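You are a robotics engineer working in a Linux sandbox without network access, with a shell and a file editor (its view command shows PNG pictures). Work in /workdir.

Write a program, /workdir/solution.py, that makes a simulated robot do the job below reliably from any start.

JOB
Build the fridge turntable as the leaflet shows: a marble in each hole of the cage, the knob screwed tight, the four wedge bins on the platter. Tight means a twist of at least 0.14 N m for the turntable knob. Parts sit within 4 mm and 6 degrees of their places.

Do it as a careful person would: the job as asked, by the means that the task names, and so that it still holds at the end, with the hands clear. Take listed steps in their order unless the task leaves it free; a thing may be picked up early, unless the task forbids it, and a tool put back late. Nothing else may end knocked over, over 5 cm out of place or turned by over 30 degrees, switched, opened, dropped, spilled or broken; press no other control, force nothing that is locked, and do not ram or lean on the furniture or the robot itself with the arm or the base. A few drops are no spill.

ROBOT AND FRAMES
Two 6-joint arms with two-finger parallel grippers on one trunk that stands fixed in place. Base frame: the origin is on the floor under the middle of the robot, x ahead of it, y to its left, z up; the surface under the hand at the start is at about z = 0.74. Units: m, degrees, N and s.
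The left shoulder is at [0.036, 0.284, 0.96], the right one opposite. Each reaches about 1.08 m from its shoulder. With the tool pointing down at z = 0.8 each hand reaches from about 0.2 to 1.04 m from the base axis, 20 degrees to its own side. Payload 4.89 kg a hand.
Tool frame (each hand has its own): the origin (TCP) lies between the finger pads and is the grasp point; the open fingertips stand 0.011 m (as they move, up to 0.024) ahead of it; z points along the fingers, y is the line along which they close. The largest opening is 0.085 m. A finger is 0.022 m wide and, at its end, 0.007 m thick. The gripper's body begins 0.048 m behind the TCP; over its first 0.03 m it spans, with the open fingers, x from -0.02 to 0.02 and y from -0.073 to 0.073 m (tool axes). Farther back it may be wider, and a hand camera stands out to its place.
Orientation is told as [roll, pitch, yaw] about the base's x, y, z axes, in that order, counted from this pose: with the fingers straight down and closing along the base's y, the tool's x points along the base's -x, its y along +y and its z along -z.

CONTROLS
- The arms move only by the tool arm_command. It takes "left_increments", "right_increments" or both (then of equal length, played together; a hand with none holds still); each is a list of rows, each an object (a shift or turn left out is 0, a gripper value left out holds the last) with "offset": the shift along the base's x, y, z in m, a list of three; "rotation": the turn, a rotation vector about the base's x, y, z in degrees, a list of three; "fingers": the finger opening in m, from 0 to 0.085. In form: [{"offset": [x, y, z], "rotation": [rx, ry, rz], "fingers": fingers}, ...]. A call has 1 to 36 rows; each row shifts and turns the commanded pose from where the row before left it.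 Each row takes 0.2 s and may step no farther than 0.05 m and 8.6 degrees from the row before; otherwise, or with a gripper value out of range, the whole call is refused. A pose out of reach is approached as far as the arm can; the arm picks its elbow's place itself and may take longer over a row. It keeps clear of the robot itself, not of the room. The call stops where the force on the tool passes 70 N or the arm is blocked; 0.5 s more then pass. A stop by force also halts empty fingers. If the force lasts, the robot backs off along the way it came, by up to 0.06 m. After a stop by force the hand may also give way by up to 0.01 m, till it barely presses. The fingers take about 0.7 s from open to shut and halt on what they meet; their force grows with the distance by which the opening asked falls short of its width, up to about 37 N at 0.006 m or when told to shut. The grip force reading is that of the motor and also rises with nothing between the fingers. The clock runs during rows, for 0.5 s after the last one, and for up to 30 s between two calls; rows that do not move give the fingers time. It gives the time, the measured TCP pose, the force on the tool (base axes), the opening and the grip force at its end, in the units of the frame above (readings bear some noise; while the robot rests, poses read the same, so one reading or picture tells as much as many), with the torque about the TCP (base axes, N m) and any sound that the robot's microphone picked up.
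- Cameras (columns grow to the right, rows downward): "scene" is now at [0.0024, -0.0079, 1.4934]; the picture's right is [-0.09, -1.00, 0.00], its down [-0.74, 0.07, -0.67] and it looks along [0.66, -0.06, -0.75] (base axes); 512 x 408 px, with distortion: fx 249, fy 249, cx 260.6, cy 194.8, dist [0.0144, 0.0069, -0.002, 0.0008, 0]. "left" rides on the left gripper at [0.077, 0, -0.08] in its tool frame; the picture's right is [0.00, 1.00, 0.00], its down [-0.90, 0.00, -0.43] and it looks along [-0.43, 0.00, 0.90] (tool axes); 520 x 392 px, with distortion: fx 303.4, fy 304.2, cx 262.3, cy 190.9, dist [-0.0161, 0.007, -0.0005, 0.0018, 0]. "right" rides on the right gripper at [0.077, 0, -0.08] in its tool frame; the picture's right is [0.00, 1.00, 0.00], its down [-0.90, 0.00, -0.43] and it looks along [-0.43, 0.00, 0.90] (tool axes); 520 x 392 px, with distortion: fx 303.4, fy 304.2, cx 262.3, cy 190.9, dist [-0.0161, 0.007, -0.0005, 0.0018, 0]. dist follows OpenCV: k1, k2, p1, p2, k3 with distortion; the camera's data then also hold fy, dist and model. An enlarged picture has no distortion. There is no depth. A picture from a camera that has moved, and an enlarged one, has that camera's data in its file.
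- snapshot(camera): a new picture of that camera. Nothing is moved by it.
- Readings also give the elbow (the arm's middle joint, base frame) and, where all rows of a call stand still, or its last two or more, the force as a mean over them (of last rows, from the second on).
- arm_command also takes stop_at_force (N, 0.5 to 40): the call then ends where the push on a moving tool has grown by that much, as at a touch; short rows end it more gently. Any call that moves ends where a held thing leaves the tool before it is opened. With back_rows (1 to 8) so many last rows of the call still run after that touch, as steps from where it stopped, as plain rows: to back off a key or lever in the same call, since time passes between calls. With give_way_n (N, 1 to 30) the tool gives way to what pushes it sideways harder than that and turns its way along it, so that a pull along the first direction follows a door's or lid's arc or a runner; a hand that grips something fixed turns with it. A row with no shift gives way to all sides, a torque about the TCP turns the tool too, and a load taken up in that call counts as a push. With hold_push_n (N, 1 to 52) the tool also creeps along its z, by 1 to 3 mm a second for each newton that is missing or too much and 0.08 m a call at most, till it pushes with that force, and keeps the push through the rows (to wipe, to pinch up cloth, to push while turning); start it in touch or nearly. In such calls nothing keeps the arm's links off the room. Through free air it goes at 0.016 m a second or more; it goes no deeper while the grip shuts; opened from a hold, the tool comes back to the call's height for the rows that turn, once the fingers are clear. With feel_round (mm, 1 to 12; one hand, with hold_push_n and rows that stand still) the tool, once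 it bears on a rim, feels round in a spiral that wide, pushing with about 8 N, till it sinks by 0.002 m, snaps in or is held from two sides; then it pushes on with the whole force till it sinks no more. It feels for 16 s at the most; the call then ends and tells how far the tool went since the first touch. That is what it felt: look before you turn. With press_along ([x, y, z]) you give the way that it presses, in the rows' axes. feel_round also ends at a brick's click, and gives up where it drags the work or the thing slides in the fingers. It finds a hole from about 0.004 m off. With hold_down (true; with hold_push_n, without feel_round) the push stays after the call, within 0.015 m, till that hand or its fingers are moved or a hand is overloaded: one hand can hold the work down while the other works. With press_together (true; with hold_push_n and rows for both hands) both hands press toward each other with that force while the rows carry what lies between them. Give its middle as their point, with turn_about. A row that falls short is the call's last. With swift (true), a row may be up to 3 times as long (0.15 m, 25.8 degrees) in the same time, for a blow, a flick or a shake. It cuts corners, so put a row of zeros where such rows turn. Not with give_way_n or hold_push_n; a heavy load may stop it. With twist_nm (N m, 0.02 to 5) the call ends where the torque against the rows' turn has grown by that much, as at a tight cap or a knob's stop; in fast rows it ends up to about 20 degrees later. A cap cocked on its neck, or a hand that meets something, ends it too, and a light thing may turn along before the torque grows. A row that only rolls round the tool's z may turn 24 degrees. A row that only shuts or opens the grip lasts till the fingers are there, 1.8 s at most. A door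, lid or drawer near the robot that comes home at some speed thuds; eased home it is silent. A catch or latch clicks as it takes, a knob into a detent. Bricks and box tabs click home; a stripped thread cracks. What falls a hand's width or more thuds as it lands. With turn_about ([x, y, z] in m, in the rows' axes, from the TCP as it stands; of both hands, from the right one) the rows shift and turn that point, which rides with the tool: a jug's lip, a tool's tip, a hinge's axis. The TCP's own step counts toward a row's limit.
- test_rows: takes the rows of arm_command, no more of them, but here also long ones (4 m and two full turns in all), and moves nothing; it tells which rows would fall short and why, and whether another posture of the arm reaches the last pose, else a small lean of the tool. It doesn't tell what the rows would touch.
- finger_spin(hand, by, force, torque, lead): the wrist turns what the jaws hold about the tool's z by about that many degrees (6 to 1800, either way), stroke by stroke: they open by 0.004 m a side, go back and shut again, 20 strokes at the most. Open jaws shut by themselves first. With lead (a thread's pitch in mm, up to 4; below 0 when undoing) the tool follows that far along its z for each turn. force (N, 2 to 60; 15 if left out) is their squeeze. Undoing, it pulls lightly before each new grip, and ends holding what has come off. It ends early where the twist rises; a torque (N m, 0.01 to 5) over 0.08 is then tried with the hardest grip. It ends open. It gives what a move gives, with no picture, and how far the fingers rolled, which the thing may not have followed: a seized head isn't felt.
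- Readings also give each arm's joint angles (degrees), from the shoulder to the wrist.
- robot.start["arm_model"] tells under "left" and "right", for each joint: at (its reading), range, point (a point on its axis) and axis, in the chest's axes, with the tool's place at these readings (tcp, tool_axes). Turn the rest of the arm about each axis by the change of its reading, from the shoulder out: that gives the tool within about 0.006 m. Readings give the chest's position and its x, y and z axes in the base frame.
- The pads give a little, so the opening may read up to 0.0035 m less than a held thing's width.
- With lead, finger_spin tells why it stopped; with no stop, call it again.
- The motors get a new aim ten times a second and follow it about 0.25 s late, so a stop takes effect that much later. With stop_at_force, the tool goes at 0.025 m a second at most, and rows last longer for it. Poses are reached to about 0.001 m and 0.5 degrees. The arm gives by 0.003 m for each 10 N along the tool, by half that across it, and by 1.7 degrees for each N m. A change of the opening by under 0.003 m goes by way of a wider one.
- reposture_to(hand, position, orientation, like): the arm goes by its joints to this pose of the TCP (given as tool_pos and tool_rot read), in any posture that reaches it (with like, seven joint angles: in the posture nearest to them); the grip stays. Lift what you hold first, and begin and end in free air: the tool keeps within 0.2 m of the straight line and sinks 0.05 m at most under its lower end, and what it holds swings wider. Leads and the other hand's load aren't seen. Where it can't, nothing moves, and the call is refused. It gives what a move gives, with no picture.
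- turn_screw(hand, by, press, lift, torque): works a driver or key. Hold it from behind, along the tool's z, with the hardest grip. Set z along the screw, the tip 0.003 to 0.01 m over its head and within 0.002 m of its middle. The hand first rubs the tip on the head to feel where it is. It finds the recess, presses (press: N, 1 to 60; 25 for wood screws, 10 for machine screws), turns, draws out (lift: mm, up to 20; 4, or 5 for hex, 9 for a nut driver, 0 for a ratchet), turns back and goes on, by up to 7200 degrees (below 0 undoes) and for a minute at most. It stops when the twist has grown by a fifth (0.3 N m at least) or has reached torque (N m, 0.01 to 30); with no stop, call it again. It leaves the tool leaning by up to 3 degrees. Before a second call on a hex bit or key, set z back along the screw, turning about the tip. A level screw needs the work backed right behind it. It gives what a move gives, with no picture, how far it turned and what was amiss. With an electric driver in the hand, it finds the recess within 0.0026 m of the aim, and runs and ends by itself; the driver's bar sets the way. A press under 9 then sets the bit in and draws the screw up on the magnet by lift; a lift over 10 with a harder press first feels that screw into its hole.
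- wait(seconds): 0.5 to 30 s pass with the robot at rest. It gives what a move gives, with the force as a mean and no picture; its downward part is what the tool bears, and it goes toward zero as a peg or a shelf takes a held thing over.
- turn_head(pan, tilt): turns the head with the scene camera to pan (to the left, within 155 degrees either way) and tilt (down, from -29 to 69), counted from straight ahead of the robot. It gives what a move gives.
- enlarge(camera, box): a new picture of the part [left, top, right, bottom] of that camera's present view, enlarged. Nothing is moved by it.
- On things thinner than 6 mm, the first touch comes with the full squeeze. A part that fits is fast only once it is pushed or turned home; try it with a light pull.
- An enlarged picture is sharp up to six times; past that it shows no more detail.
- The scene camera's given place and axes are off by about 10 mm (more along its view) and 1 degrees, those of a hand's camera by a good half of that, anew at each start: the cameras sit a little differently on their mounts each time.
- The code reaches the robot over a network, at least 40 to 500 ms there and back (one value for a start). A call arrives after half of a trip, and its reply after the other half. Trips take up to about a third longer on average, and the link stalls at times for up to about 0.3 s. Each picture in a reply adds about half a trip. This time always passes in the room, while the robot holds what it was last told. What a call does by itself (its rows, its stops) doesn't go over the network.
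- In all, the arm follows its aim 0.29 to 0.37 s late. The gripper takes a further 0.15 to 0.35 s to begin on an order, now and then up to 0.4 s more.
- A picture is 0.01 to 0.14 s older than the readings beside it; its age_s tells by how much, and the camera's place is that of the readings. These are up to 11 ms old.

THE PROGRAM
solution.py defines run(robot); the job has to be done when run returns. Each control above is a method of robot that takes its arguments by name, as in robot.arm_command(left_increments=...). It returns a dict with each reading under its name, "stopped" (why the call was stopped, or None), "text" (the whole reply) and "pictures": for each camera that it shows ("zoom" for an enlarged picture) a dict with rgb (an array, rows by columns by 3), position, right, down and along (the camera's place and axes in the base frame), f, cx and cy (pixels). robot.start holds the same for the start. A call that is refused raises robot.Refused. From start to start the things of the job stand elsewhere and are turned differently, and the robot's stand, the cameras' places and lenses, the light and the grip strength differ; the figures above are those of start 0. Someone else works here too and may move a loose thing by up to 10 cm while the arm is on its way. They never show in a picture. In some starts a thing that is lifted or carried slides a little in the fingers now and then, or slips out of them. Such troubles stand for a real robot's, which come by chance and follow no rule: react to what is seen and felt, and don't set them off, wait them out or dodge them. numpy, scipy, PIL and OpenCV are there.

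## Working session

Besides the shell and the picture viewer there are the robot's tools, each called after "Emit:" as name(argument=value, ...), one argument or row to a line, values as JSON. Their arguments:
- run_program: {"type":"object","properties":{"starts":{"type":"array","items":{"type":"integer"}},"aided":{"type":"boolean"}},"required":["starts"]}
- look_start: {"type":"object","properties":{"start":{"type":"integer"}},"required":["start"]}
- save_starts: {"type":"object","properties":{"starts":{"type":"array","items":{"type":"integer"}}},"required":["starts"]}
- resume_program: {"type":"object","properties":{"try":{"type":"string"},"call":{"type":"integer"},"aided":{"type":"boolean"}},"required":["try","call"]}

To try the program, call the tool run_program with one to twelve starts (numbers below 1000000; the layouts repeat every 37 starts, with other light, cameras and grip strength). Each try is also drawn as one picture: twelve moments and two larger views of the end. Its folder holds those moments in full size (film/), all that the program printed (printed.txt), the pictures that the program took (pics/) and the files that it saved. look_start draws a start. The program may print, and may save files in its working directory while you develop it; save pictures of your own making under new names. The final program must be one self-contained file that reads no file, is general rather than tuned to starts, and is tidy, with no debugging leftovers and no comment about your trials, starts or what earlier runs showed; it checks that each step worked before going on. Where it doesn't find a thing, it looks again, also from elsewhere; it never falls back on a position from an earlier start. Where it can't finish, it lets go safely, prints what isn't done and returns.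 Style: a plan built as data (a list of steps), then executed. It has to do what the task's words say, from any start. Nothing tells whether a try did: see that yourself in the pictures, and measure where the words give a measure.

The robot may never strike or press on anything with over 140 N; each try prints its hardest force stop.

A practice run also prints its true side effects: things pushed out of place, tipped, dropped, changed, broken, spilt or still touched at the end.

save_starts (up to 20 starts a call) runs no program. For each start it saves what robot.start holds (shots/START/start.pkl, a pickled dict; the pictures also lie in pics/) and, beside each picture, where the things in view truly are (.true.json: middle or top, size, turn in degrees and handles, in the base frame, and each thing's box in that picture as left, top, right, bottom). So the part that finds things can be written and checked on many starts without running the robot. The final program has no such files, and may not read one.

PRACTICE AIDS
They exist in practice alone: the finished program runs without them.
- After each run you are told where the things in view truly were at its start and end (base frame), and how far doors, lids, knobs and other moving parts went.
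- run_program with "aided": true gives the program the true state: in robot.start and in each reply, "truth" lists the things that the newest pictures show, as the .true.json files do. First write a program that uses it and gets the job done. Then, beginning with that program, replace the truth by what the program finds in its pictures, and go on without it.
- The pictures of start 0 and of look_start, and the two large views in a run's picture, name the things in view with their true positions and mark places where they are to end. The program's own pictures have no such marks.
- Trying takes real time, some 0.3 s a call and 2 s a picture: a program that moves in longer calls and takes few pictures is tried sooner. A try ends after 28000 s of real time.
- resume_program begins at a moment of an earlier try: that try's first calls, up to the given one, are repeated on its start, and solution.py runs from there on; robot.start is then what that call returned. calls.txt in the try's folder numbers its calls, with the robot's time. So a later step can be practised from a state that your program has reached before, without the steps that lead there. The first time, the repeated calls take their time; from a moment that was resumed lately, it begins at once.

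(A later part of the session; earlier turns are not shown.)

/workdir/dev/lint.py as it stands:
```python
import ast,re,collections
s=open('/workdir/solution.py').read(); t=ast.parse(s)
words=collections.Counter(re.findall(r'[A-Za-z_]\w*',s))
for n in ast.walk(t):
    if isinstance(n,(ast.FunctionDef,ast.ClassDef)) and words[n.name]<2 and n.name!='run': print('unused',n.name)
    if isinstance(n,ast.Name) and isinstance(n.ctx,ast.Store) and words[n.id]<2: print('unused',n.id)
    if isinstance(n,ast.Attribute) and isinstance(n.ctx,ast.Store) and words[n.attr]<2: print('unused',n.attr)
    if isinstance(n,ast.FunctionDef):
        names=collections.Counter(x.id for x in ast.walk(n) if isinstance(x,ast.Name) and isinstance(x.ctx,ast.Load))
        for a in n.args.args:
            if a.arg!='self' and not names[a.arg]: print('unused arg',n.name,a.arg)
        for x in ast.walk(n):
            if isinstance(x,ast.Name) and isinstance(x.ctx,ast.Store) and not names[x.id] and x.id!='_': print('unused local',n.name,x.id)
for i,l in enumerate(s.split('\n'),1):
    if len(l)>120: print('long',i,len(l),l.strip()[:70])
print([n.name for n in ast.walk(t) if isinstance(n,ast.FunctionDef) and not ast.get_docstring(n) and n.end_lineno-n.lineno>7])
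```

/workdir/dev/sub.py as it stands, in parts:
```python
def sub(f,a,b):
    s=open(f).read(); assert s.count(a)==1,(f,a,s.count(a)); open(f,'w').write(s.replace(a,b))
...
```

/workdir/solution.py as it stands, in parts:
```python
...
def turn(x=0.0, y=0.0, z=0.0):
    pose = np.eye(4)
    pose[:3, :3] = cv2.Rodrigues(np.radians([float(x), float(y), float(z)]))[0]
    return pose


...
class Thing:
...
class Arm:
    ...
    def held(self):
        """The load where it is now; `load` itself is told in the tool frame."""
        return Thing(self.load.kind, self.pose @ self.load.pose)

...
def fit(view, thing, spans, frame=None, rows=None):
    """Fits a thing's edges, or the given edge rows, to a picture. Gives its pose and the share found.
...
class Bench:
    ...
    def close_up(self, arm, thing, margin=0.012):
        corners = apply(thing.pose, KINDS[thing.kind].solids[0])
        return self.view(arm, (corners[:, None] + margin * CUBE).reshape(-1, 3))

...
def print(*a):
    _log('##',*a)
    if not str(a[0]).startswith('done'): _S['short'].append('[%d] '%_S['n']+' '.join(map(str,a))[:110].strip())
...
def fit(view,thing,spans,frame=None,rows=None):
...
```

```bash
cd /workdir && cat src/50_bench.py
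```

```text
# ---------------------------------------------------------------------------------- the bench

LOOSE_KINDS = ("base", "cage", "platter", "bin", "knob", "spacer", "marble")
CUBE = np.array(list(itertools.product((-1, 1), repeat=3)), float)
CALIBRATION_VIEWS = [(0, -25, 0.28), (75, 25, 0.28), (145, 0, 0.33), (0, 25, 0.30), (-75, 0, 0.28),
                     (-145, 20, 0.30)]
SIDE_VIEWS = [(-100, -25), (0, -25), (100, -25)]


class Bench:
    """What the robot knows of the table, how it looks at it and how it gets about over it."""

    def __init__(self, robot):
        self.robot = robot
        self.arms = [Arm(robot, "left"), Arm(robot, "right")]
        self.busy = self.arms[0]
        self.table = NOMINAL_TABLE
        self.table_map = None
        self.table_tones = {}
        self.head_error = np.zeros(6)
        self.things = []

    def loose(self, name):
        return [thing for thing in self.things if thing.kind == name and not thing.fitted]

    def fitted(self, name):
        return [thing for thing in self.things if thing.kind == name and thing.fitted]

    def assembly(self):
        return [thing for thing in self.things if thing.fitted]

    def without(self, *things):
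        return [thing for thing in self.things if thing not in things]

    def other(self, arm):
        return self.arms[arm is self.arms[0]]

    def on_table(self, point, margin):
        (left, top), (right, bottom) = ((point[:2] + [[-margin], [margin]] - MAP_CORNER) / MAP_CELL).astype(int).clip(0)
        return self.table_map[top:bottom + 1, left:right + 1].all()

    # ---- pictures

    def view(self, arm, around=None):
        """A picture from a hand's camera: all of it, or enlarged around some points."""
        if around is None:
            picture = self.robot.snapshot(camera=arm.name)["pictures"][arm.name]
        else:
            whole = View(self.robot.start["pictures"][arm.name])
            whole.pose = arm.pose @ arm.camera
            picture = self.enlarged(arm.name, whole, around)
        view = View(picture, arm.mount_error, self.table_tones[arm.name])
        margin = 0.008 if arm.mount_error is None else 0.0007
        for box in hand_boxes(arm.opening)[:8]:
            view.hide(apply(arm.pose, np.array(list(itertools.product(*box))) + margin * CUBE))
        return view

    def enlarged(self, camera, whole, points):
        pixels = np.clip(whole.project(points), 0, whole.size)
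        zoom = max(np.linalg.norm(points.mean(axis=0) - whole.eye) / whole.lens[0, 0] / FINEST_PIXEL, 1)
        half = np.maximum(np.ptp(pixels, axis=0), np.array(whole.size) / zoom) / 2
        middle = np.clip((pixels.min(axis=0) + pixels.max(axis=0)) / 2, half, whole.size - half)
        box = [int(value) for value in np.r_[middle - half, middle + half]]
        return self.robot.enlarge(camera=camera, box=box)["pictures"]["zoom"]

    def close_up(self, arm, thing, margin=0.012):
        corners = apply(thing.pose, KINDS[thing.kind].solids[0])
        return self.view(arm, (corners[:, None] + margin * CUBE).reshape(-1, 3))

    def learn_table(self, whole):
        """Finds the table's outline, and its colour in each camera."""
        def commonest_tone(view, region):
            seen = region & (view.from_above(view.clear, self.table) > 0.99)
            tones = view.from_above(view.tone, self.table)[seen]
            tone = np.median(tones, axis=0)
            for radius in (0.15, 0.1, 0.06, 0.06):
                tone = np.median(tones[np.linalg.norm((tones - tone)[:, :2], axis=1) < radius], axis=0)
            return tone

        y, x = np.mgrid[:MAP_SIZE[1], :MAP_SIZE[0]] * MAP_CELL + MAP_CORNER[::-1, None, None]
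        whole.table_tone = commonest_tone(whole, (x > 0.4) & (x < 0.9) & (np.abs(y) < 0.5))
        wood = ndimage.binary_opening(whole.from_above(whole.colours["table"], self.table) > 0.5, iterations=3)
        labels = ndimage.label(wood)[0]
        top = (labels == np.bincount(labels[wood]).argmax()).astype(np.uint8)
        cv2.fillConvexPoly(top, cv2.convexHull(cv2.findNonZero(top)), 1)
        self.table_map = cv2.erode(top, np.ones((11, 11), np.uint8)) > 0
        self.table_tones["scene"] = whole.table_tone
        for arm in self.arms:
            self.table_tones[arm.name] = commonest_tone(View(self.robot.start["pictures"][arm.name]),
                                                        self.table_map)

    # ---- finding things

    def take_in(self, views):
        """Brings the list of loose things up to date from views that share one standpoint."""
        eye = views[0].eye

        def in_sight(thing, margin):
            kind = KINDS[thing.kind]
            rim = apply(thing.pose, kind.solids[0] + margin * unit(kind.solids[0] - kind.middle))
            return np.any([view.sees(rim) for view in views], axis=0).mean()

        for name in LOOSE_KINDS:
            wanted = KINDS[name].count - len(self.fitted(name))
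            screens = [thing for thing in self.things if thing.fitted or thing.kind == "leaflet"]
            found = [thing for thing in (spot(views, name, self.table, self.table_map) if wanted else [])
                     if in_sight(thing, 0.0) > 0.75 and not hidden(eye, thing.middle[None], screens)[0]][:wanted]
            for old in self.loose(name):
                replaced = len(found) == wanted or any(apart(old.middle, new.middle) < 0.03 for new in found)
                if replaced or (in_sight(old, 0.025) == 1 and not hidden(eye, old.middle[None], self.without(old))[0]):
                    self.things.remove(old)
            self.things += found

    def survey(self):
        """Looks the whole table over with the head camera, the arms out of the way."""
        for arm in self.arms:
            self.park(arm)
        whole = View(self.robot.snapshot(camera="scene")["pictures"]["scene"], self.head_error)
        if self.table_map is None:
            self.learn_table(whole)
        views = []
        for x, y in itertools.product((0.5, 0.88), (-0.46, 0.0, 0.46)):
            patch = oblong(0.5, 0.6) + (x, y, self.table)
            view = View(self.enlarged("scene", whole, patch), self.head_error, self.table_tones["scene"])
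            for arm in self.arms:
                inward = turn(z=arm.heading(arm.pose[:3, 3]))[:3, 1] * arm.sideways
                view.hide(np.vstack([arm.root + 0.09 * CUBE, arm.root + inward + 0.08 * CUBE]))
            views.append(view)
        for name in ("leaflet", "board"):
            found = spot(views, name, self.table, self.table_map)[:1]
            if found:
                self.things = self.without(*self.loose(name)) + found
        self.take_in(views)
        return views

    def align_head(self, view, pairs):
        """Corrects the head camera's mounting from pairs of where it saw a thing and where that truly is."""
        seen, true = (np.array(points) for points in zip(*pairs))
        pixels = view.project(seen)
        usual = np.array([0.01, 0.01, 0.015, 1.0, 1.0, 1.0])

        def misses(shares):
            view.pose = view.told_pose @ nudge(shares * usual)
            return np.r_[(view.project(true) - pixels).ravel(), shares]

        self.head_error = least_squares(misses, np.zeros(6), loss="soft_l1").x * usual

    def searches(self):
        """Looks at the table again and again, with the head and then the hands; gives each look's views."""
        yield self.survey()
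        looks = [(part.origin - apply(turn(z=yaw), (0.1, 0, 0.02)), yaw, -25)
                 for part in self.fitted("platter") for yaw in (145, 72, 0, -72, -145)]
        looks += [(np.array([x, y, self.table]), 0, 8) for x in (0.9, 0.68, 0.45) for y in (-0.45, -0.15, 0.15, 0.45)]
        for point, yaw, pitch in looks:
            arm = self.nearest_arm(point)
            with suppress(Setback):
                self.look_at(arm, point, 0.36, yaw - arm.heading(point), pitch)
                views = [self.view(arm)]
                self.take_in(views)
                yield views

    def find(self, name):
        """The loose things of a kind; searches anew where none is known."""
        if not self.loose(name) and not any(self.loose(name) for _ in self.searches()):
            raise Setback(f"no loose {name} is to be seen")
        return self.loose(name)

    def find_fallen(self, name):
        """A part that has fallen awkwardly, if there is one; looks first where one was last."""
        focus = self.busy.focus
        thing = self.locate(name, focus)
        searches = self.searches()
        while not thing and len(self.loose(name) + self.fitted(name)) < KINDS[name].count:
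            views = next(searches, None)
            if not views:
                break
            points = patches(views, name, self.things, self.table, self.table_map)
            for point in sorted(points, key=lambda point: apart(point, focus))[:2]:
                thing = thing or self.locate(name, point)
        return thing

    def locate(self, name, point):
        """Looks from several sides for a part near a point that does not stand on the table as it should."""
        kind, arm = KINDS[name], self.nearest_arm(point)
        self.look_at(arm, np.r_[point[:2], min(point[2], self.table + 0.03)], 0.36, pitch=16)
        view = self.view(arm)
        self.take_in([view])
        standing = [thing for thing in self.loose(name) if apart(thing.middle, point) > 0.2 or self.measure(arm, thing)]
        self.things = self.without(*self.loose(name)) + standing
        known = self.things if kind.count > 1 else self.without(*standing)
        points = [other for other in patches([view], name, known, self.table, self.table_map)
                  if apart(other, point) < 0.14]
        if not points:
            return None
        point = min(points, key=lambda other: apart(other, point))
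        while hidden(view.eye, point[None], known)[0] and point[2] < self.table + 0.05:
            point = point + 0.01 * unit(view.eye - point)
        around = point + (kind.size + 0.025) * CUBE * (1, 1, 0.5)
        views = [self.view(arm, around)]
        for yaw, pitch in SIDE_VIEWS:
            self.look_at(arm, point, 0.28 + kind.size, yaw, pitch)
            views.append(self.view(arm, np.vstack([around, around + 0.06 * UP])))
        pose, share = fit_silhouette(views, name, known, point)
        if name == "bin":
            pose = max(pose, pose @ BIN_FLIP, key=lambda pose: opening_score(views, pose))
        thing = Thing(name, pose, fallen=True)
        if share < 0.4 or tilt_of(pose) < 15 and any(np.linalg.norm(thing.middle - other.middle) < 0.003
                                                     for other in standing):
            return None
        self.things = known + [thing]
        return thing

    def inspect(self, arm, thing):
        """Looks closely where a loose thing was, and gives the nearest of its kind, measured."""
        name = thing.kind
        for _ in range(3):
            expected = thing.middle
            self.busy, arm.focus = arm, expected
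            self.look_at(arm, expected, 0.27 + max(KINDS[name].size - 0.07, 0) * 2)
            view = self.view(arm)
            self.things = self.without(thing)
            self.take_in([view])
            for board in self.loose("board"):
                if apart(board.middle, expected) < 0.13:
                    pose, share = fit(view, board, (0.015, 0.015, 0, 0, 0, 8))
                    board.pose = pose if share > 0.6 else board.pose
            near = [other for other in self.loose(name) if apart(other.middle, expected) < 0.14]
            if not near:
                break
            thing = min(near, key=lambda other: apart(other.middle, expected))
            if apart(thing.middle, expected) < 0.035:
                if not (self.triangulate if name == "marble" else self.measure)(arm, thing):
                    raise Setback(f"the {name} does not lie as expected")
                return thing
        raise Setback(f"the {name} is no longer where it was seen")

    def measure(self, arm, thing):
        """Makes the pose of a loose thing in view exact. Tells whether it is there."""
        name = thing.kind
        spin = min(KINDS[name].period / 2, 45) if name != "bin" else 10
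        depth = 0.02 if arm.mount_error is None else 0.0005 if name == "bin" else 0
        view = self.close_up(arm, thing)
        pose, share = fit(view, thing, (0.01, 0.01, depth, 0, 0, spin), rows=thing.edges_seen(view.eye, self.things))
        if share < (0.4 if name == "marble" else 0.55):
            return False
        thing.pose = pose
        return True

    def triangulate(self, arm, marble):
        """Measures a marble from two sides, as it may lie on something. Tells whether it is there."""
        sides = [arm.aim @ shift(y=y) for y in (0.07, -0.07)]
        aside = max(sides, key=lambda pose: clearance(apply(pose, hand_points(WIDE_OPEN)), self.things)
                    + arm.reaches(pose, self.things) - 0.01 * arm.posture(pose)[0])
        weights, middles = [], []
        for standpoint in (None, aside):
            if standpoint is not None:
                self.travel(arm, standpoint)
                arm.rest()
            view = self.close_up(arm, marble, 0.02)
            sight = unit(view.eye - marble.middle)
            marble.pose, share = fit(view, marble, (0.008, 0.008, 0.03, 0, 0, 0),
                                     shift(*marble.middle) @ turn(*swing(UP, sight)),
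                                     marble.edges_seen(view.eye, self.things))
            if share < 0.5:
                return False
            weights.append(np.eye(3) - 0.998 * np.outer(sight, sight))
            middles.append(weights[-1] @ marble.middle)
        x, y, z = np.linalg.solve(sum(weights), sum(middles))
        on_board = clearance(np.array([(x, y, self.table + DIMPLE_LIFT)]), self.loose("board")) < 0
        marble.pose = shift(x, y, max(z, self.table + MARBLE_RADIUS + DIMPLE_LIFT * on_board))
        return True

    def calibrate(self, arm, cage):
        """Finds how a hand camera sits on its mount by viewing the cage from all sides."""
        views, poses = [], []
        for yaw, pitch, distance in CALIBRATION_VIEWS:
            try:
                self.look_at(arm, cage.middle, distance, yaw, pitch)
            except Setback:
                continue
            view = self.close_up(arm, cage, 0.02)
            for found in spot([view], "cage", cage.origin[2])[:1]:
                found.pose = fit(view, found, (0.006, 0.006, 0.02, 0, 0, 23))[0]
                pose, share = fit(view, found, (0.002, 0.002, 0.004, 2, 2, 2))
                if share > 0.7:
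                    views.append(view)
                    poses.append(pose)
        if len(views) < 4:
            raise Setback("the cage was not seen from enough sides")
        error, pose, share = solve_mount(views, poses)
        if share < 0.7:
            raise Setback("the views of the cage do not agree")
        cage.pose = pose
        arm.mount_error = error
        arm.camera = arm.camera @ nudge(error)

    # ---- getting about

    def nearest_arm(self, point):
        """The arm that has it easiest; one that is at work, and one whose camera is calibrated, is preferred."""
        return min(self.arms, key=lambda arm: apart(arm.root, point) + 0.03 * self.parked(arm)
                   + 0.2 * (arm.mount_error is None))

    @staticmethod
    def parked(arm):
        return np.linalg.norm(arm.pose[:3, 3] - arm.home[:3, 3]) < 0.02

    def park(self, arm):
        if not self.parked(arm):
            arm.move(*self.route(arm, arm.home))

    def leg(self, arm, start, goal, body):
        """The two poses, raised till the straight line between them clears everything; None if none does."""
        for height in np.arange(0.036 if arm.load else BIN_HEIGHT + 0.012, 0.32, 0.012):
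            ends = [shift(z=max(self.table + height - apply(pose, body)[:, 2].min(), 0)) @ pose
                    for pose in (start, goal)]
            if all(clearance(apply(pose, body), self.things, 0.012) > 0.011
                   and clearance(arm.posture(pose)[2][:3], self.things, 0.08) > 0.075 for pose in arm.stations(*ends)):
                return ends
        return None

    def risk(self, arm, way):
        """What a slip on this way could cost: more with the height, and most over other things."""
        total = 0.0
        for start, goal in zip([arm.aim] + way, way):
            for pose in arm.stations(start, goal):
                load = apply(pose, arm.load.body)
                cluttered = clearance(load * (1, 1, 0) + (self.table + 0.005) * UP, self.things) < 0.008
                total += (load[:, 2].min() - self.table + 0.02) * (1 + 4 * cluttered)
        return total

    def route(self, arm, goal, opening=None):
        """Waypoints to a goal: up, across and down. A load goes low and over bare table as far as it can."""
        body = hand_points(max(arm.opening, opening or 0.0))
        courses = [[arm.aim, goal]]
        if arm.load:
            body = np.vstack([body, arm.load.body])
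            at, sideways = arm.line(arm.aim, goal)[0], unit(np.cross((goal - arm.aim)[:3, 3], UP))
            for share, offset in itertools.product((0.3, 0.55, 0.8, 1.0), (0, -0.06, 0.06, -0.13, 0.13, -0.2, 0.2)):
                via = shift(*offset * sideways) @ at(share)
                via[2, 3] = min(arm.aim[2, 3], goal[2, 3])
                if arm.reaches(via, spare=2.0) and self.on_table(via[:3, 3], 0.08):
                    courses.append([arm.aim, via, goal])
        ways = []
        for course in courses:
            legs = [self.leg(arm, start, end, body) for start, end in zip(course, course[1:])]
            if all(legs):
                ways.append([*itertools.chain(*legs), goal])
        if not ways:
            raise Setback(f"the {arm.name} arm has no clear way")
        return min(ways, key=lambda way: self.risk(arm, way)) if arm.load else ways[0]

    def travel(self, arm, goal, opening=None):
        self.park(self.other(arm))
        arm.move(*self.route(arm, goal, opening), step=0.025 if arm.load else 0.045, fingers=opening)

    def look_at(self, arm, point, distance, yaw=0, pitch=8):
        """Brings the hand camera to view a point, as nearly from the wished-for side as it can."""
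        if arm.load:
            raise Setback(f"the {arm.name} hand is not free")
        sight = arm.camera[:3, :3] @ unit(np.array([0.0, -0.17, 1.0]))
        screens = [thing for thing in self.things if thing.distance(point) > 0.005]
        best = None
        changes = itertools.product(range(-180, 180, 30), (8, 0, -10, -20, -30, -40, -50))
        for more_yaw, more_pitch in sorted(changes, key=lambda change: abs(change[0]) + 5 * abs(change[1])):
            pose = (shift(*point) @ attitude(arm.heading(point) + yaw + more_yaw, max(pitch + more_pitch, -45))
                    @ shift(*(-distance * sight - arm.camera[:3, 3])))
            body = apply(pose, hand_points(WIDE_OPEN))
            if (arm.reaches(pose, self.things) and body[:, 2].min() > self.table + 0.075
                    and clearance(body, self.things) > 0.025):
                blocked = hidden((pose @ arm.camera)[:3, 3], point[None], screens)[0]
                if best is None or not blocked:
                    best = pose
                if not blocked:
                    break
        if best is None:
            raise Setback(f"the {arm.name} camera cannot get a view")
        self.travel(arm, best, WIDE_OPEN)
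        arm.rest()
```

```bash
cd /workdir && sed -n 1,330p src/60_job.py
```

```text
# ---------------------------------------------------------------------------------- handling

# For round parts: the height of the pads' lowest corner and of their contact, and the pitches allowed.
ANY_PITCH = (0, -12, 12, -24, 24, -35, 35, -45, 45)
ROUND_GRIPS = {"cage": (0.0085, 0.0135, (35, -35)), "marble": (-0.007, 0.0, ANY_PITCH),
               "platter": (0.026, 0.040, ANY_PITCH[:7]), "spacer": (0.002, 0.007, ANY_PITCH),
               "knob": (0.011, 0.022, ANY_PITCH)}
STEEP_PITCH = (-58, 58)
STEEPEST_LEAN = 62
# The turns about its own axis in which a part can lie on its side.
LYING_YAWS = {"knob": range(0, 360, 30), "spacer": range(0, 360, 30), "bin": (0, 270)}
HOVER = 0.035
OVERLOOKS = [(0, 16), (60, 8), (-60, 8), (0, 0)]
SIDESTEPS = 0.0017 * np.array([(0, 0), (1, -1), (-1, 1), (1, 1), (-1, -1)])
TIGHT = 0.22    # N m, with a margin over the 0.14 asked for


def pinch(width, contact_height, pitch):
    """The tool pose, relative to a contact point, that keeps the pads' lowest corner that far below it."""
    sine, cosine = abs(np.sin(np.radians(pitch))), np.cos(np.radians(pitch))
    even = min(contact_height / (sine + cosine), PAD_HALF_WIDTH)
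    from_side = np.interp(abs(pitch), (0, 35), (PAD_HALF_WIDTH, even))
    from_tip = (contact_height - from_side * sine) / cosine
    return attitude(0, pitch) @ shift(x=np.sign(pitch) * (PAD_HALF_WIDTH - from_side),
                                      z=from_tip - fingertip(width))


def usual_sites(thing):
    """Where a part is pinched: frames with y along the pinch, the pads' depth below them, widths and costs."""
    width = KINDS[thing.kind].width
    if thing.kind != "bin":
        lowest, contact, _ = ROUND_GRIPS[thing.kind]
        depths = [(contact - lowest, 0.0)] + [(0.004, 2.3)] * (thing.kind == "marble")  # it may sit in a dimple
        return [(thing.pose @ shift(z=contact) @ turn(z=yaw), depth, width, cost)
                for yaw in range(0, 360, 12) for depth, cost in depths]
    wall = BIN_INSET + BIN_WALL / 2
    walls = [(turn(z=angle - 90) @ shift(y=BIN_RADIUS - BIN_WALL / 2), abs(angle - 45) / 20) for angle in (45, 30, 60)]
    walls += [(shift(0.058, wall), 2.0), (shift(wall, 0.058) @ turn(z=90), 2.0)]
    return [(thing.pose @ site @ shift(z=BIN_HEIGHT - 0.011) @ turn(z=yaw), 0.015, width, cost)
            for site, cost in walls for yaw in (0, 180)]


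def makeshift_sites(thing):
    """Further sites on a fallen part: near its top, wherever two of its sides nearly face each other."""
    planes = ConvexHull(thing.body).equations

    def way_out(frame, direction):
        slopes = planes[:, :3] @ frame[:3, :3] @ direction
        nearness = -slopes / (planes @ frame[:, 3])
        return 1 / nearness.max(), slopes[nearness.argmax()]

    along_axis = turn(z=bearing(thing.pose[:3, 2]) - 90) @ turn(x=90 - tilt_of(thing.pose))
    frames = [turn(z=yaw) for yaw in range(0, 360, 12)] + [along_axis, along_axis @ turn(z=180)]
    for frame, aside, under_top in itertools.product(frames, (0, -0.33, 0.33), (0.016, 0.009, 0.0015)):
        site = shift(*thing.middle) @ frame @ shift(x=aside * KINDS[thing.kind].size)
        site = site @ shift(z=max(way_out(site, UP)[0] - under_top, 0))
        (left, right), squareness = zip(way_out(site, (0, 1, 0)), way_out(site, (0, -1, 0)))
        if min(squareness) > 0.86 and 0.01 < left + right < 0.074:
            depth = min(site[2, 3] - thing.body[:, 2].min() - 0.002, under_top, 0.011)
            yield (site @ shift(y=(left - right) / 2), depth, left + right,
                   60 * (1 - min(squareness)) + 6 * abs(aside) + 1 + 0.015 / under_top)


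def grips(thing):
    """The ways to take hold of a thing: tool poses, each with the width held and a cost."""
    sites = usual_sites(thing)
    pitches = ROUND_GRIPS[thing.kind][2] if thing.kind in ROUND_GRIPS else ANY_PITCH
    if thing.fallen and thing.kind in LYING_YAWS:
        sites += makeshift_sites(thing)
        pitches += STEEP_PITCH
    for (site, depth, width, cost), pitch in itertools.product(sites, pitches):
        yield site @ pinch(width, depth, pitch), width, cost + abs(pitch - pitches[0]) / 20


def crowding(gap):
    """The cost of a pose that leaves this little room."""
    return 8 * max(1 - gap / 0.016, 0) ** 2


@dataclass
class Grip:
    arm: Arm
    tool: np.ndarray
    width: float
    opening: float
    cost: float


class Builder(Bench):
    """Takes parts up and sets them in their places."""

    def __init__(self, robot):
        super().__init__(robot)
        self.setbacks = 0
        self.failed_grips = []
        self.twist_felt = False

    @property
    def axis(self):
        return self.fitted("base")[0].origin

    def seat(self, name):
        return shift(*self.axis[:2], self.table + SEAT[name])

    def over_seat(self, thing):
        return thing.origin[2] - self.table - SEAT[thing.kind]

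    def over_table(self, tool, body):
        return apply(tool, body)[:, 2].min() - self.table

    # ---- choosing

    def best_place(self, arm, load, places, tool, width, skip=None, spare=0.0, limit=np.inf):
        """Of the (part pose, cost) places, the best for a load held so: its cost, the place and the tool pose."""
        others = self.without(skip)
        things = [thing for thing in others if not (thing.fitted and thing.kind in ("cage", "platter"))]
        body = hand_points(round(width + 0.008, 3))
        grasp = shift(*-load.origin) if load.kind == "marble" else inverse(load.pose)
        best = None
        for place, cost in sorted(places, key=lambda entry: entry[1]):
            if cost >= limit:
                break
            goal = place @ grasp
            lean = 180 - tilt_of(goal)
            above = shift(z=max(self.table + POST_TOP + 0.02 - place[2, 3], 0.03)) @ goal
            if (lean < STEEPEST_LEAN and arm.reaches(goal, others, spare) and arm.reaches(above, spare=spare)
                    and self.over_table(goal, body) > -0.012):
                gap = clearance(apply(shift(z=0.006) @ goal, body), things)
                cost += crowding(2 * gap) + abs(arm.posture(goal)[1] - arm.posture(tool)[1]) / 150 + (lean / 55) ** 8
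                if gap > 0.003 * spare and cost < limit:
                    best, limit = (cost, place, goal), cost
        return best

    def best_grip(self, arm, thing, places, lean=STEEPEST_LEAN):
        """The grip with which this arm can best take the thing to one of the places, if there is one."""
        things = [Thing("hollow platter", other.pose) if thing.fallen and other.kind == "platter" else other
                  for other in self.without(thing)]
        neighbours = [other for other in things if other.distance(thing.middle) < 0.06 and not thing.fallen]
        options = []
        for tool, width, cost in grips(thing):
            if (180 - tilt_of(tool) > lean or not arm.reaches(tool, things) or not arm.reaches(shift(z=0.08) @ tool)
                    or clearance(apply(tool, hand_points(round(width, 3))), things, 0.002) < 0.0007):
                continue
            cost += sum(3 for failed in self.failed_grips
                        if apart(failed[:3, 3], tool[:3, 3]) < 0.02 and abs(failed[:3, 1] @ tool[:3, 1]) > 0.85)
            cost += 3 * hidden((tool @ arm.camera)[:3, 3] + HOVER * UP, thing.middle[None], neighbours)[0]
            cost += abs(arm.posture(tool)[1]) / 150
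            openings = []
            for extra, penalty in ((0.016, 0.0), (0.008, 1.0)):
                opening = min(round(width + extra, 3), WIDE_OPEN)
                gap = clearance(apply(tool, hand_points(opening)), things)
                if gap > 0.0007 and self.over_table(tool, hand_points(opening)) > 0.002:
                    openings.append((cost + penalty + crowding(gap), opening))
            options += [Grip(arm, tool, width, opening, total) for total, opening in sorted(openings)[:1]]
        best = None
        for grip in sorted(options, key=lambda grip: grip.cost)[:600 if thing.fallen else 60]:
            load = Thing(thing.kind, inverse(grip.tool) @ thing.pose)
            limit = best.cost - grip.cost - 0.2 if best else np.inf
            place = self.best_place(arm, load, places, grip.tool, grip.width, thing, 1.0, limit)
            if place:
                grip.cost += place[0]
                best = grip
        return best

    def free_places(self, name, near, skip=None):
        """Places on bare table, in easy reach, where a part can be put down."""
        kind = KINDS[name]
        things = self.without(skip)
        spots = []
        for x, y in itertools.product(np.arange(0.42, 0.85, 0.03), np.arange(-0.54, 0.55, 0.03)):
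            middle = np.array([x, y, self.table + 0.004])
            room = min(clearance(middle + np.outer((0, 0.03), UP), things, 0.2) - kind.size, 0.06)
            room = min(room, apart(middle, self.axis) - 0.125 - kind.size)
            if room > 0.02 and self.on_table(middle, kind.size + 0.04):
                far = max(max(apart(middle, arm.root) for arm in self.arms) - 0.8, 0)
                spots.append((apart(middle, near) - 5 * room + far, middle))
        stances = [(attitude(yaw) if name == "marble" else turn(z=yaw), (name == "bin") * abs(wrap(yaw - 135)) / 90)
                   for yaw in range(0, 360, 30)]
        if name == "spacer":
            stances += [(stance @ turn(x=180), awkward) for stance, awkward in stances]
        # What cannot be stood up at once is first laid on its side, best with its top to the left or right.
        stances += [(turn(z=aim) @ turn(y=-90) @ turn(z=yaw), 22 - abs(aim) / 40)
                    for yaw in LYING_YAWS.get(name, ()) for aim in (-80, 80, 0)]
        return [(shift(*(middle - apply(stance, kind.middle))[:2], self.table - apply(stance, kind.corners)[:, 2].min())
                 @ stance, cost + awkward)
                for cost, middle in sorted(spots, key=lambda entry: entry[0])[:3] for stance, awkward in stances]

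    # ---- taking up and putting down

    def take(self, thing, grip):
        """Hovers over a thing, looks once more, grips it and checks the width between the fingers."""
        name, arm, tool = thing.kind, grip.arm, grip.tool
        self.busy, arm.focus = arm, thing.middle
        up = -tool[:3, 2] if thing.fallen else UP
        self.travel(arm, shift(*HOVER * up) @ tool, grip.opening)
        self.failed_grips.append(tool)
        if not thing.fallen:
            arm.rest()
            seen = thing.middle
            if not self.measure(arm, thing) or apart(thing.middle, seen) > 0.004:
                raise Setback(f"the {name} is no longer where it was seen")
            tool = shift(*thing.middle - seen) @ tool
        arm.settle(shift(*HOVER * up) @ tool, 0.001)
        if arm.lower((arm.pose - tool)[:3, 3] @ up, step=0.003, up=up) and (arm.pose - tool)[:3, 3] @ up > 0.003:
            raise Setback(f"the fingers met something on the way to the {name}")
        arm.grip(0.0)
        doubt = 0.0 if grip.width == KINDS[name].width else 0.12 * grip.width
        if not -0.0036 - doubt < arm.opening - grip.width < 0.0025 + doubt:
            arm.grip(grip.opening)
            raise Setback(f"the fingers did not close on the {name}")
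        self.failed_grips.pop()
        self.things.remove(thing)
        arm.load = Thing(name, inverse(arm.pose) @ thing.pose)

    def check_hold(self, arm):
        """Measures how the part lies in the fingers now."""
        arm.rest()
        held, tool = arm.held, arm.pose
        pads = tool @ shift(z=fingertip(arm.opening) - 0.01)
        turns = {"marble": (0, 0, 0), "knob": (0, 10, 15), "bin": (1, 10, 5)}.get(held.kind, (1, 10, 1.5))
        pose, share = fit(self.close_up(arm, held), held, (0.008, 0.001, 0.008) + turns, pads)
        if share < 0.5:
            raise Setback(f"the {held.kind} lies askew in the fingers")
        arm.load.pose = inverse(tool) @ pose

    def follow_turntable(self, arm, reach, spin):
        """Looks for the turntable, as far as it is built, within `reach` of where it was. Tells if it is there."""
        base = self.fitted("base")[0]
        view = self.close_up(arm, base, 0.03 + reach)
        screens = self.assembly() + ([arm.held] if arm.load else [])
        rows = []
        for part in self.assembly():
            if part.kind in ("base", "cage", "platter", "bin"):
                on_base = inverse(base.pose) @ part.pose
                turned = part.edges_seen(view.eye, screens) @ on_base[:3, :3].T
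                rows.append(turned + np.outer((1, 0, 0), on_base[:3, 3]))
        pose, share = fit(view, base, (reach, reach, 0, 0, 0, spin), rows=np.vstack(rows))
        if share > 0.45:
            move = pose @ inverse(base.pose)
            for part in self.assembly():
                part.pose = move @ part.pose
        return share > 0.45

    def carry(self, arm, places, height, standoff=(0.0, 0.0, 0.0)):
        """Brings the load to hang exactly `height` over the best of places(), by way of a standoff."""
        place = None
        for checks in range(4):
            options = [(pose, 10 * np.abs(pose - place).sum() if checks else cost) for pose, cost in places()]
            choice = self.best_place(arm, arm.load, options, arm.aim, arm.opening)
            if not choice:
                raise Setback(f"the {arm.load.kind} cannot be set down as it is held")
            _, place, goal = choice
            goal = shift(z=height) @ goal
            near = shift(*place[:3, :3] @ standoff) @ goal
            change = np.abs(apply(near, CUBE * 0.05) - apply(arm.pose, CUBE * 0.05)).max()
            if checks and change < 0.012:
                arm.settle(goal)
                return
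            if change > 0.03:
                self.travel(arm, near)
            else:
                arm.move(near, step=0.01)
            self.check_hold(arm)
            blind = KINDS[arm.load.kind].size > 0.05
            if not blind and not self.follow_turntable(arm, 0.004, 4):
                raise Setback("the turntable is no longer where it was seen")
        raise Setback(f"the {arm.load.kind} does not stay put in the fingers")

    def let_go(self, arm):
        thing = arm.held
        arm.grip(min(arm.opening + 0.0095, WIDE_OPEN))
        arm.rise(0.04, step=0.008)
        return thing

    def set_down(self, arm):
        """Lowers the load till it bears on something and lets go. A touch short of the table is tried harder."""
        for touch in (4, 8, 12):
            arm.lower(self.over_table(arm.pose, arm.load.body) + 0.006, step=0.002, touch=touch)
            if self.over_table(arm.pose, arm.load.body) < 0.01:
                break
        return self.let_go(arm)

    def put_down(self, arm):
        """Sets the load on a free spot of the table."""
        places = self.free_places(arm.load.kind, arm.pose[:3, 3])
        choice = self.best_place(arm, arm.load, places, arm.aim, arm.opening)
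        if not choice:
            raise Setback(f"there is no free spot for the {arm.load.kind}")
        self.travel(arm, shift(z=0.03) @ choice[2])
        self.things.append(self.set_down(arm))
        return self.things[-1]

    def move_aside(self, thing):
        places = self.free_places(thing.kind, thing.middle, thing)
        arms = [arm for arm in self.arms if thing.fallen or arm.mount_error is not None]
        options = [self.best_grip(arm, thing, places) for arm in arms]
        if not any(options):
            raise Setback(f"no hand can get at the {thing.kind}")
        grip = min(filter(None, options), key=lambda grip: grip.cost)
        self.take(thing, grip)
        return self.put_down(grip.arm)

    def straddle(self, part):
        """Brings an open hand straight down round a part on the post."""
        arm, width = self.nearest_arm(self.axis), KINDS[part.kind].width
        lowest, contact, _ = ROUND_GRIPS[part.kind]
        grip = shift(z=part.origin[2] + contact) @ turn(z=arm.heading(self.axis)) @ pinch(width, contact - lowest, 0)
        self.travel(arm, shift(*self.axis[:2], HOVER) @ grip, width + 0.016)
        arm.rest()
        if not self.follow_turntable(arm, 0.004, 4):
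            raise Setback("the turntable is no longer where it was seen")
        arm.settle(shift(*self.axis[:2]) @ grip)
        return arm

    def is_covered(self, thing):
        return (thing.kind in ("spacer", "knob") and thing.middle[2] < self.table + SEAT["platter"]
                and apart(thing.middle, self.axis) < 0.131)

    def uncover(self, thing):
        """Slides the turntable off a part that has got under the platter's edge."""
        body = np.vstack([part.body for part in self.assembly()])
        others = self.without(thing, *self.assembly())
        ways = [way for way in arc(0.045, count=24)
                if way @ (self.axis - thing.middle) > 0 and clearance(body + way, others) > 0.01]
        if not ways:
            raise Setback(f"there is no room to slide the turntable off the {thing.kind}")
        way = max(ways, key=lambda way: apart(self.axis + way, thing.middle))
        arm = self.straddle(self.fitted("platter")[0])
        self.busy, arm.focus = arm, thing.middle
        opening = arm.opening
```

```bash
cd /workdir && sed -n 330,600p src/60_job.py; cat src/90_plan.py
```

```text
        opening = arm.opening
        arm.grip(0.0)
        arm.move(shift(*way) @ arm.aim, step=0.003, touch=25)
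        arm.grip(opening)
        self.find_turntable()

    def rescue(self, name):
        """Sets a part that has fallen awkwardly upright on the table."""
        for _ in range(4):
            thing = self.find_fallen(name)
            if not thing or self.looks_seated(thing):
                return
            if self.is_covered(thing):
                self.uncover(thing)
            else:
                self.move_aside(thing)
                self.find_turntable()

    def looks_seated(self, thing):
        play, tilt = (THREAD, 15) if thing.kind == "knob" else (0.0, 4)
        return (apart(thing.origin, self.axis) < 0.005 and self.over_seat(thing) < 0.003 + play
                and tilt_of(thing.pose) < tilt)

    def ready(self, arm):
        if arm.mount_error is None:
            self.calibrate(arm, (self.fitted("cage") or self.find("cage"))[0])
        return arm

    def fetch(self, name, places, lean=STEEPEST_LEAN):
        """Takes up a loose part so that it can go to one of the places, by way of a nearer spot if need be."""
        found = sorted(self.find(name), key=lambda thing: thing.middle[1])
        thing = found[self.setbacks // 2 % len(found)]
        arm = self.nearest_arm(thing.middle)
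        for _ in range(3):
            thing = self.inspect(self.ready(arm), thing)
            if self.is_covered(thing):
                self.uncover(thing)
            grip = self.best_grip(arm, thing, places, lean)
            if grip:
                self.take(thing, grip)
                return arm
            if self.best_grip(self.other(arm), thing, places, lean):
                arm = self.other(arm)
            else:
                thing = self.move_aside(thing)
        raise Setback(f"neither hand can bring the {name} to its place")

    # ---- the steps

    def get_bearings(self):
        """Surveys the table, calibrates a hand camera on the cage and the head camera on that."""
        head = self.survey()[0]
        rough = [(thing.kind, thing.middle) for thing in self.things if thing.kind in LOOSE_KINDS]
        cage = self.find("cage")[0]
        arm = self.nearest_arm(cage.middle)
        cage = self.inspect(arm, cage)
        self.ready(arm)
        self.table = cage.origin[2]
        self.things = [thing for thing in self.things if thing.kind != "marble"]
        before = list(self.things)
        base = self.inspect(arm, self.find("base")[0])
        exact = [cage, base] + [thing for thing in self.without(base, *before) if thing.kind != "cage"]
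        pairs = []
        for thing in exact:
            alike = [middle for kind, middle in rough if kind == thing.kind and apart(middle, thing.middle) < 0.05]
            if len(alike) == 1:
                pairs.append((alike[0], thing.middle))
        if pairs:
            self.align_head(head, pairs)
        base.fitted = True
        self.survey()

    def has_bearings(self):
        return bool(self.fitted("base"))

    def ready_both(self):
        for arm in self.arms:
            self.ready(arm)

    def are_ready(self):
        return all(arm.mount_error is not None for arm in self.arms)

    def make_room(self):
        """Moves away the loose parts that would be under the platter or in the fingers' way."""
        for thing in self.crowders():
            self.move_aside(self.inspect(self.nearest_arm(thing.middle), thing))

    def crowders(self):
        return [thing for name in ("knob", "spacer", "bin") for thing in self.loose(name)
                if thing.distance(self.seat("cage")[:3, 3]) < 0.122]

    def has_room(self):
        return not self.crowders()

    def post_places(self, name):
        return [(self.seat(name) @ turn(z=yaw), 0.0) for yaw in range(0, 360, 15)]

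    def slide_on_post(self, name):
        """Lowers a part down the post till it bears on its seat."""
        arm = self.fetch(name, self.post_places(name))
        self.carry(arm, lambda: self.post_places(name), POST_TOP - SEAT[name] + 0.014)
        for stops in range(5):
            if not arm.lower(self.over_seat(arm.held) + 0.006, step=0.002, touch=5):
                raise Setback(f"the {name} meets no seat")
            if self.over_seat(arm.held) < 0.003:
                self.let_go(arm)
                return
            if stops:
                arm.feel_round()
        raise Setback(f"the {name} does not go down the post")

    def overlook(self, height, distance):
        """Brings a hand camera over the turntable: straight above it, or elsewhere after setbacks."""
        arm = next((arm for arm in self.arms if not self.parked(arm)), None) or self.nearest_arm(self.axis)
        yaw, pitch = OVERLOOKS[self.setbacks % len(OVERLOOKS)]
        self.look_at(self.ready(arm), np.r_[self.axis[:2], self.table + height], distance, yaw, pitch)
        return arm

    def sits(self, view, part, spin, play=0.0):
        """Whether the part lies level in its place, at most `play` higher. Makes its pose exact."""
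        large = KINDS[part.kind].size > 0.05
        rows = part.edges_seen(view.eye, self.fitted("knob") if part.kind == "bin" else [])
        part.pose = fit(view, part, (0.005, 0.005, play, 0, 0, spin), rows=rows)[0]
        free, share = fit(view, part, (0.003, 0.003, 0.006) + (3 * large,) * 3, rows=rows)
        over = Thing(part.kind, free).middle[2] - KINDS[part.kind].middle[2] - self.table - SEAT[part.kind]
        return share > 0.5 and view.colour_share(part) > 0.3 and -0.006 < over < 0.004 + play and tilt_of(free) < 4

    def is_seated(self, name, play=0.0):
        """Looks whether a part sits on the post, and notes it. Of the cage, also notes the marbles in it."""
        kind = KINDS[name]
        part = Thing(name, self.seat(name), fitted=True)
        view = self.close_up(self.overlook(SEAT[name], 0.2 + 0.8 * kind.size), part)
        if not self.sits(view, part, kind.period / 2, play):
            return False
        self.things = [thing for thing in self.things if thing.kind != name] + [part]
        if name in ("cage", "platter"):
            self.fitted("base")[0].pose = shift(*part.origin[:2], self.table)
        if name == "cage":
            marbles = [Thing("marble", shift(*hole), fitted=True) for hole in self.holes()]
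            self.things = self.without(*self.fitted("marble"))
            self.things += [marble for marble in marbles if view.colour_share(marble) > 0.4]
        return True

    def holes(self):
        return apply(self.fitted("cage")[0].pose, HOLES + MARBLE_RADIUS * UP)

    def free_holes(self):
        return [(shift(*hole + 0.005 * UP) @ attitude(bearing(self.axis - hole) + off), abs(off) / 40)
                for hole in self.holes() if all(apart(hole, other.origin) > 0.02 for other in self.fitted("marble"))
                for off in (0, -20, 20, -35, 35)]

    def set_marble(self, count):
        """Lays a marble in a free hole of the cage."""
        if len(self.fitted("marble")) >= count:
            return
        arm = self.fetch("marble", self.free_holes())
        self.carry(arm, self.free_holes, 0.025)
        fingers_room = arm.pose[2, 3] - fingertip(arm.opening) - self.table - SEAT["cage"] - 0.0085
        arm.lower(min(self.over_seat(arm.held), fingers_room), step=0.002, touch=3)
        self.let_go(arm)

    def has_marbles(self, count):
        return self.is_seated("cage") and len(self.fitted("marble")) >= count

    def start_knob(self):
        """Sets the knob on the post's tip and turns it, without letting go, till the thread has caught."""
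        arm = self.fetch("knob", self.post_places("knob"), lean=5)
        wound_back = attitude(arm.heading(self.axis) + 145) @ arm.load.pose
        self.carry(arm, lambda: [(self.seat("knob") @ turn(z=bearing(wound_back[:3, 0])), 0.0)], THREAD + 0.014)
        if not arm.lower(0.022, step=0.0007, touch=3):
            raise Setback("the knob does not meet the post")
        pivot = arm.pose[:3, :3] @ (arm.load.origin * (1, 0, 1))
        arm.command([{"rotation": [0, 0, -8]}] * 36, hold_push_n=3, twist_nm=0.15, turn_about=pivot.tolist())
        arm.aim = arm.pose
        arm.check_load()
        self.let_go(arm)

    def knob_is_on(self):
        self.things = self.without(*self.fitted("knob"))
        return self.is_seated("knob", play=THREAD)

    def tighten_knob(self):
        """Spins the knob down the thread till the wrist feels the full twist."""
        arm = self.straddle(self.fitted("knob")[0])
        for _ in range(6):
            arm.reading = self.robot.finger_spin(hand=arm.name, by=1800, force=20, torque=TIGHT, lead=THREAD_PITCH_MM)
            arm.aim = arm.pose
            if arm.reading["stopped"]:
                break
        self.twist_felt = "rose to the torque" in (arm.reading["stopped"] or "")
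        arm.rise(0.04)

    def knob_is_tight(self):
        """Also takes up the platter's pose anew, as the last twist may turn it."""
        return (self.twist_felt and self.follow_turntable(self.overlook(0.02, 0.3), 0.006, 45)
                and self.is_seated("knob"))

    def quarters(self):
        platter = self.fitted("platter")[0].pose @ shift(z=SEAT["bin"] - SEAT["platter"])
        return [Thing("bin", platter @ turn(z=yaw), fitted=True) for yaw in (0, 90, 180, 270)]

    def free_quarters(self):
        """The places for a bin; the far ones on the right come first."""
        return [(place.pose, 1.1 + 10 * (place.middle - self.axis) @ (-1, 1, 0)) for place in self.quarters()
                if all(apart(place.middle, other.middle) > 0.04 for other in self.fitted("bin"))]

    def set_bin(self, count):
        """Lowers a bin into a free quarter; steps aside a little where it catches on a rib or the rim."""
        if len(self.fitted("bin")) >= count:
            return
        arm = self.fetch("bin", self.free_quarters())
        self.carry(arm, self.free_quarters, 0.024, standoff=(0.012, 0.012, 0.012))
        above, axes = arm.pose, arm.held.pose[:3, :2]
        for sidestep in SIDESTEPS:
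            arm.settle(shift(*axes @ sidestep) @ above)
            arm.lower(0.028)
            if self.over_seat(arm.held) < 0.004:
                self.let_go(arm)
                return
            arm.rise(above[2, 3] - arm.pose[2, 3])
        raise Setback("the bin does not go down into its quarter")

    def has_bins(self, count):
        """Counts the bins that sit in their quarters, and notes how the platter stands."""
        platter = self.fitted("platter")[0]
        view = self.close_up(self.overlook(0.06, 0.3), platter, 0.03)
        self.things = self.without(*self.fitted("bin"))
        bins = [place for place in self.quarters() if view.colour_share(place) > 0.3]
        self.things += [place for place in bins if self.sits(view, place, 6)]
        rows = platter.edges_seen(view.eye, self.assembly())
        pose, share = fit(view, platter, (0.003, 0.003, 0, 0, 0, 6 if bins else 45), rows=rows)
        if share > 0.5:
            platter.pose = pose
        return len(self.fitted("bin")) >= count

    def empty_hands(self):
        for arm in self.arms:
            if arm.load:
                self.put_down(arm)

    def withdraw(self, arm):
        """Parks an arm; what it still holds is first set down where it is."""
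        if arm.load:
            self.set_down(arm)
        self.park(arm)

    def find_turntable(self):
        """Searches round where the turntable was, first from afar, then closely."""
        return (self.has_bearings() and self.follow_turntable(self.overlook(0.02, 0.42), 0.11, 25)
                and self.follow_turntable(self.overlook(0.02, 0.28), 0.006, 4))


# ---------------------------------------------------------------------------------- the plan

@dataclass
class Step:
    title: str
    do: callable
    is_done: callable
    arguments: tuple = ()
    part: str = None            # what it carries
    rests_on: "Step" = None     # an earlier step that a failed attempt may undo


MARBLE_STEPS = [Step(f"marble {n} in the cage", Builder.set_marble, Builder.has_marbles, (n,), "marble")
                for n in range(1, 9)]
KNOB_STEP = Step("knob on the thread", Builder.start_knob, Builder.knob_is_on, (), "knob")
PLAN = [
    Step("parts found", Builder.get_bearings, Builder.has_bearings),
    Step("cage on the post", Builder.slide_on_post, Builder.is_seated, ("cage",), "cage"),
    Step("both hand cameras calibrated", Builder.ready_both, Builder.are_ready),
    *MARBLE_STEPS,
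    Step("room for the platter", Builder.make_room, Builder.has_room),
    Step("platter on the marbles", Builder.slide_on_post, Builder.is_seated, ("platter",), "platter", MARBLE_STEPS[-1]),
    Step("spacer on the post", Builder.slide_on_post, Builder.is_seated, ("spacer",), "spacer"),
    KNOB_STEP,
    Step("knob screwed tight", Builder.tighten_knob, Builder.knob_is_tight, rests_on=KNOB_STEP),
    *(Step(f"bin {n} on the platter", Builder.set_bin, Builder.has_bins, (n,), "bin") for n in range(1, 5)),
]
ATTEMPTS = 7


def attempt(builder, action, *arguments):
    """Runs an action and gives its result, or None after a setback or a picture that makes no sense."""
    try:
        return action(builder, *arguments)
    except (Setback, builder.robot.Refused, ValueError, cv2.error) as setback:
        print(f"  setback: {setback}")
        return None


def holds(builder, step):
    return attempt(builder, step.is_done, *step.arguments)


def carry_out(builder, step):
    """Does a step and checks it. After a failure, looks the table over, mends what it can and tries again."""
    for builder.setbacks in range(ATTEMPTS):
        attempt(builder, step.do, *step.arguments)
        attempt(builder, Builder.empty_hands)
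        if holds(builder, step) or attempt(builder, Builder.find_turntable) and holds(builder, step):
            return True
        if step.part:
            attempt(builder, Builder.rescue, step.part)
        attempt(builder, Builder.survey)
        if step.rests_on and not holds(builder, step.rests_on) and not carry_out(builder, step.rests_on):
            break
    return False


def run(robot):
    builder = Builder(robot)
    for index, step in enumerate(PLAN):
        if not carry_out(builder, step):
            print("Not done:", "; ".join(rest.title for rest in PLAN[index:]))
            break
        print("done:", step.title)
    for arm in builder.arms:
        attempt(builder, Builder.withdraw, arm)
```

```bash
cd /workdir/src && python3 - <<'EOF'
import sys; sys.path.insert(0,'../dev')
from sub import sub
sub('60_job.py','''        turns = {"marble": (0, 0, 0), "knob": (0, 10, 15), "bin": (1, 10, 5)}.get(held.kind, (1, 10, 1.5))
        pose, share = fit(self.close_up(arm, held), held, (0.008, 0.001, 0.008) + turns, pads)
        if share < 0.5:''','''        spans = (0.008, 0.001, 0.008) + {"marble": (0, 0, 0), "knob": (0, 10, 15)}.get(held.kind, (1, 10, 1.5))
        slides = (0, -3, 3) if held.kind == "bin" else (0,)  # a bin may slide along its curved wall
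        view = self.close_up(arm, held)
        pose, share = max((fit(view, Thing(held.kind, held.pose @ turn(z=slide)), spans, pads) for slide in slides),
                          key=lambda result: result[1])
        if share < 0.5:''')
EOF
cd .. && ./build.sh && python3 dev/lint.py; grep -n "def check_hold" -A14 solution.py; tail -5 solution.py
```

```text
1835 solution.py
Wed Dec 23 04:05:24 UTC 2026
['run', '__init__', '__init__', '__init__', 'move_aside']
1399:    def check_hold(self, arm):
1400-        """Measures how the part lies in the fingers now."""
1401-        arm.rest()
1402-        held, tool = arm.held, arm.pose
1403-        pads = tool @ shift(z=fingertip(arm.opening) - 0.01)
1404-        spans = (0.008, 0.001, 0.008) + {"marble": (0, 0, 0), "knob": (0, 10, 15)}.get(held.kind, (1, 10, 1.5))
1405-        slides = (0, -3, 3) if held.kind == "bin" else (0,)  # a bin may slide along its curved wall
1406-        view = self.close_up(arm, held)
1407-        pose, share = max((fit(view, Thing(held.kind, held.pose @ turn(z=slide)), spans, pads) for slide in slides),
1408-                          key=lambda result: result[1])
1409-        if share < 0.5:
1410-            raise Setback(f"the {held.kind} lies askew in the fingers")
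1411-        arm.load.pose = inverse(tool) @ pose
1412-
1413-    def follow_turntable(self, arm, reach, spin):
            print("Not done:", "; ".join(rest.title for rest in PLAN[index:]))
            break
        print("done:", step.title)
    for arm in builder.arms:
        attempt(builder, Builder.withdraw, arm)
```

```bash
cd /workdir && cat dev/lint.py; grep -n "move_aside" solution.py; python3 -c "
for s in (2035,2036,2038,2040,2042,2043,2045,2037,2039,2041,2044,2046): print(s, s%37)"
```

```text
import ast,re,collections
s=open('/workdir/solution.py').read(); t=ast.parse(s)
words=collections.Counter(re.findall(r'[A-Za-z_]\w*',s))
for n in ast.walk(t):
    if isinstance(n,(ast.FunctionDef,ast.ClassDef)) and words[n.name]<2 and n.name!='run': print('unused',n.name)
    if isinstance(n,ast.Name) and isinstance(n.ctx,ast.Store) and words[n.id]<2: print('unused',n.id)
    if isinstance(n,ast.Attribute) and isinstance(n.ctx,ast.Store) and words[n.attr]<2: print('unused',n.attr)
    if isinstance(n,ast.FunctionDef):
        names=collections.Counter(x.id for x in ast.walk(n) if isinstance(x,ast.Name) and isinstance(x.ctx,ast.Load))
        for a in n.args.args:
            if a.arg!='self' and not names[a.arg]: print('unused arg',n.name,a.arg)
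        for x in ast.walk(n):
            if isinstance(x,ast.Name) and isinstance(x.ctx,ast.Store) and not names[x.id] and x.id!='_': print('unused local',n.name,x.id)
for i,l in enumerate(s.split('\n'),1):
    if len(l)>120: print('long',i,len(l),l.strip()[:70])
print([n.name for n in ast.walk(t) if isinstance(n,ast.FunctionDef) and not ast.get_docstring(n) and n.end_lineno-n.lineno>7])
1480:    def move_aside(self, thing):
1532:                self.move_aside(thing)
1561:                thing = self.move_aside(thing)
1602:            self.move_aside(self.inspect(self.nearest_arm(thing.middle), thing))
2035 0
2036 1
2038 3
2040 5
2042 7
2043 8
2045 10
2037 2
2039 4
2041 6
2044 9
2046 11
```

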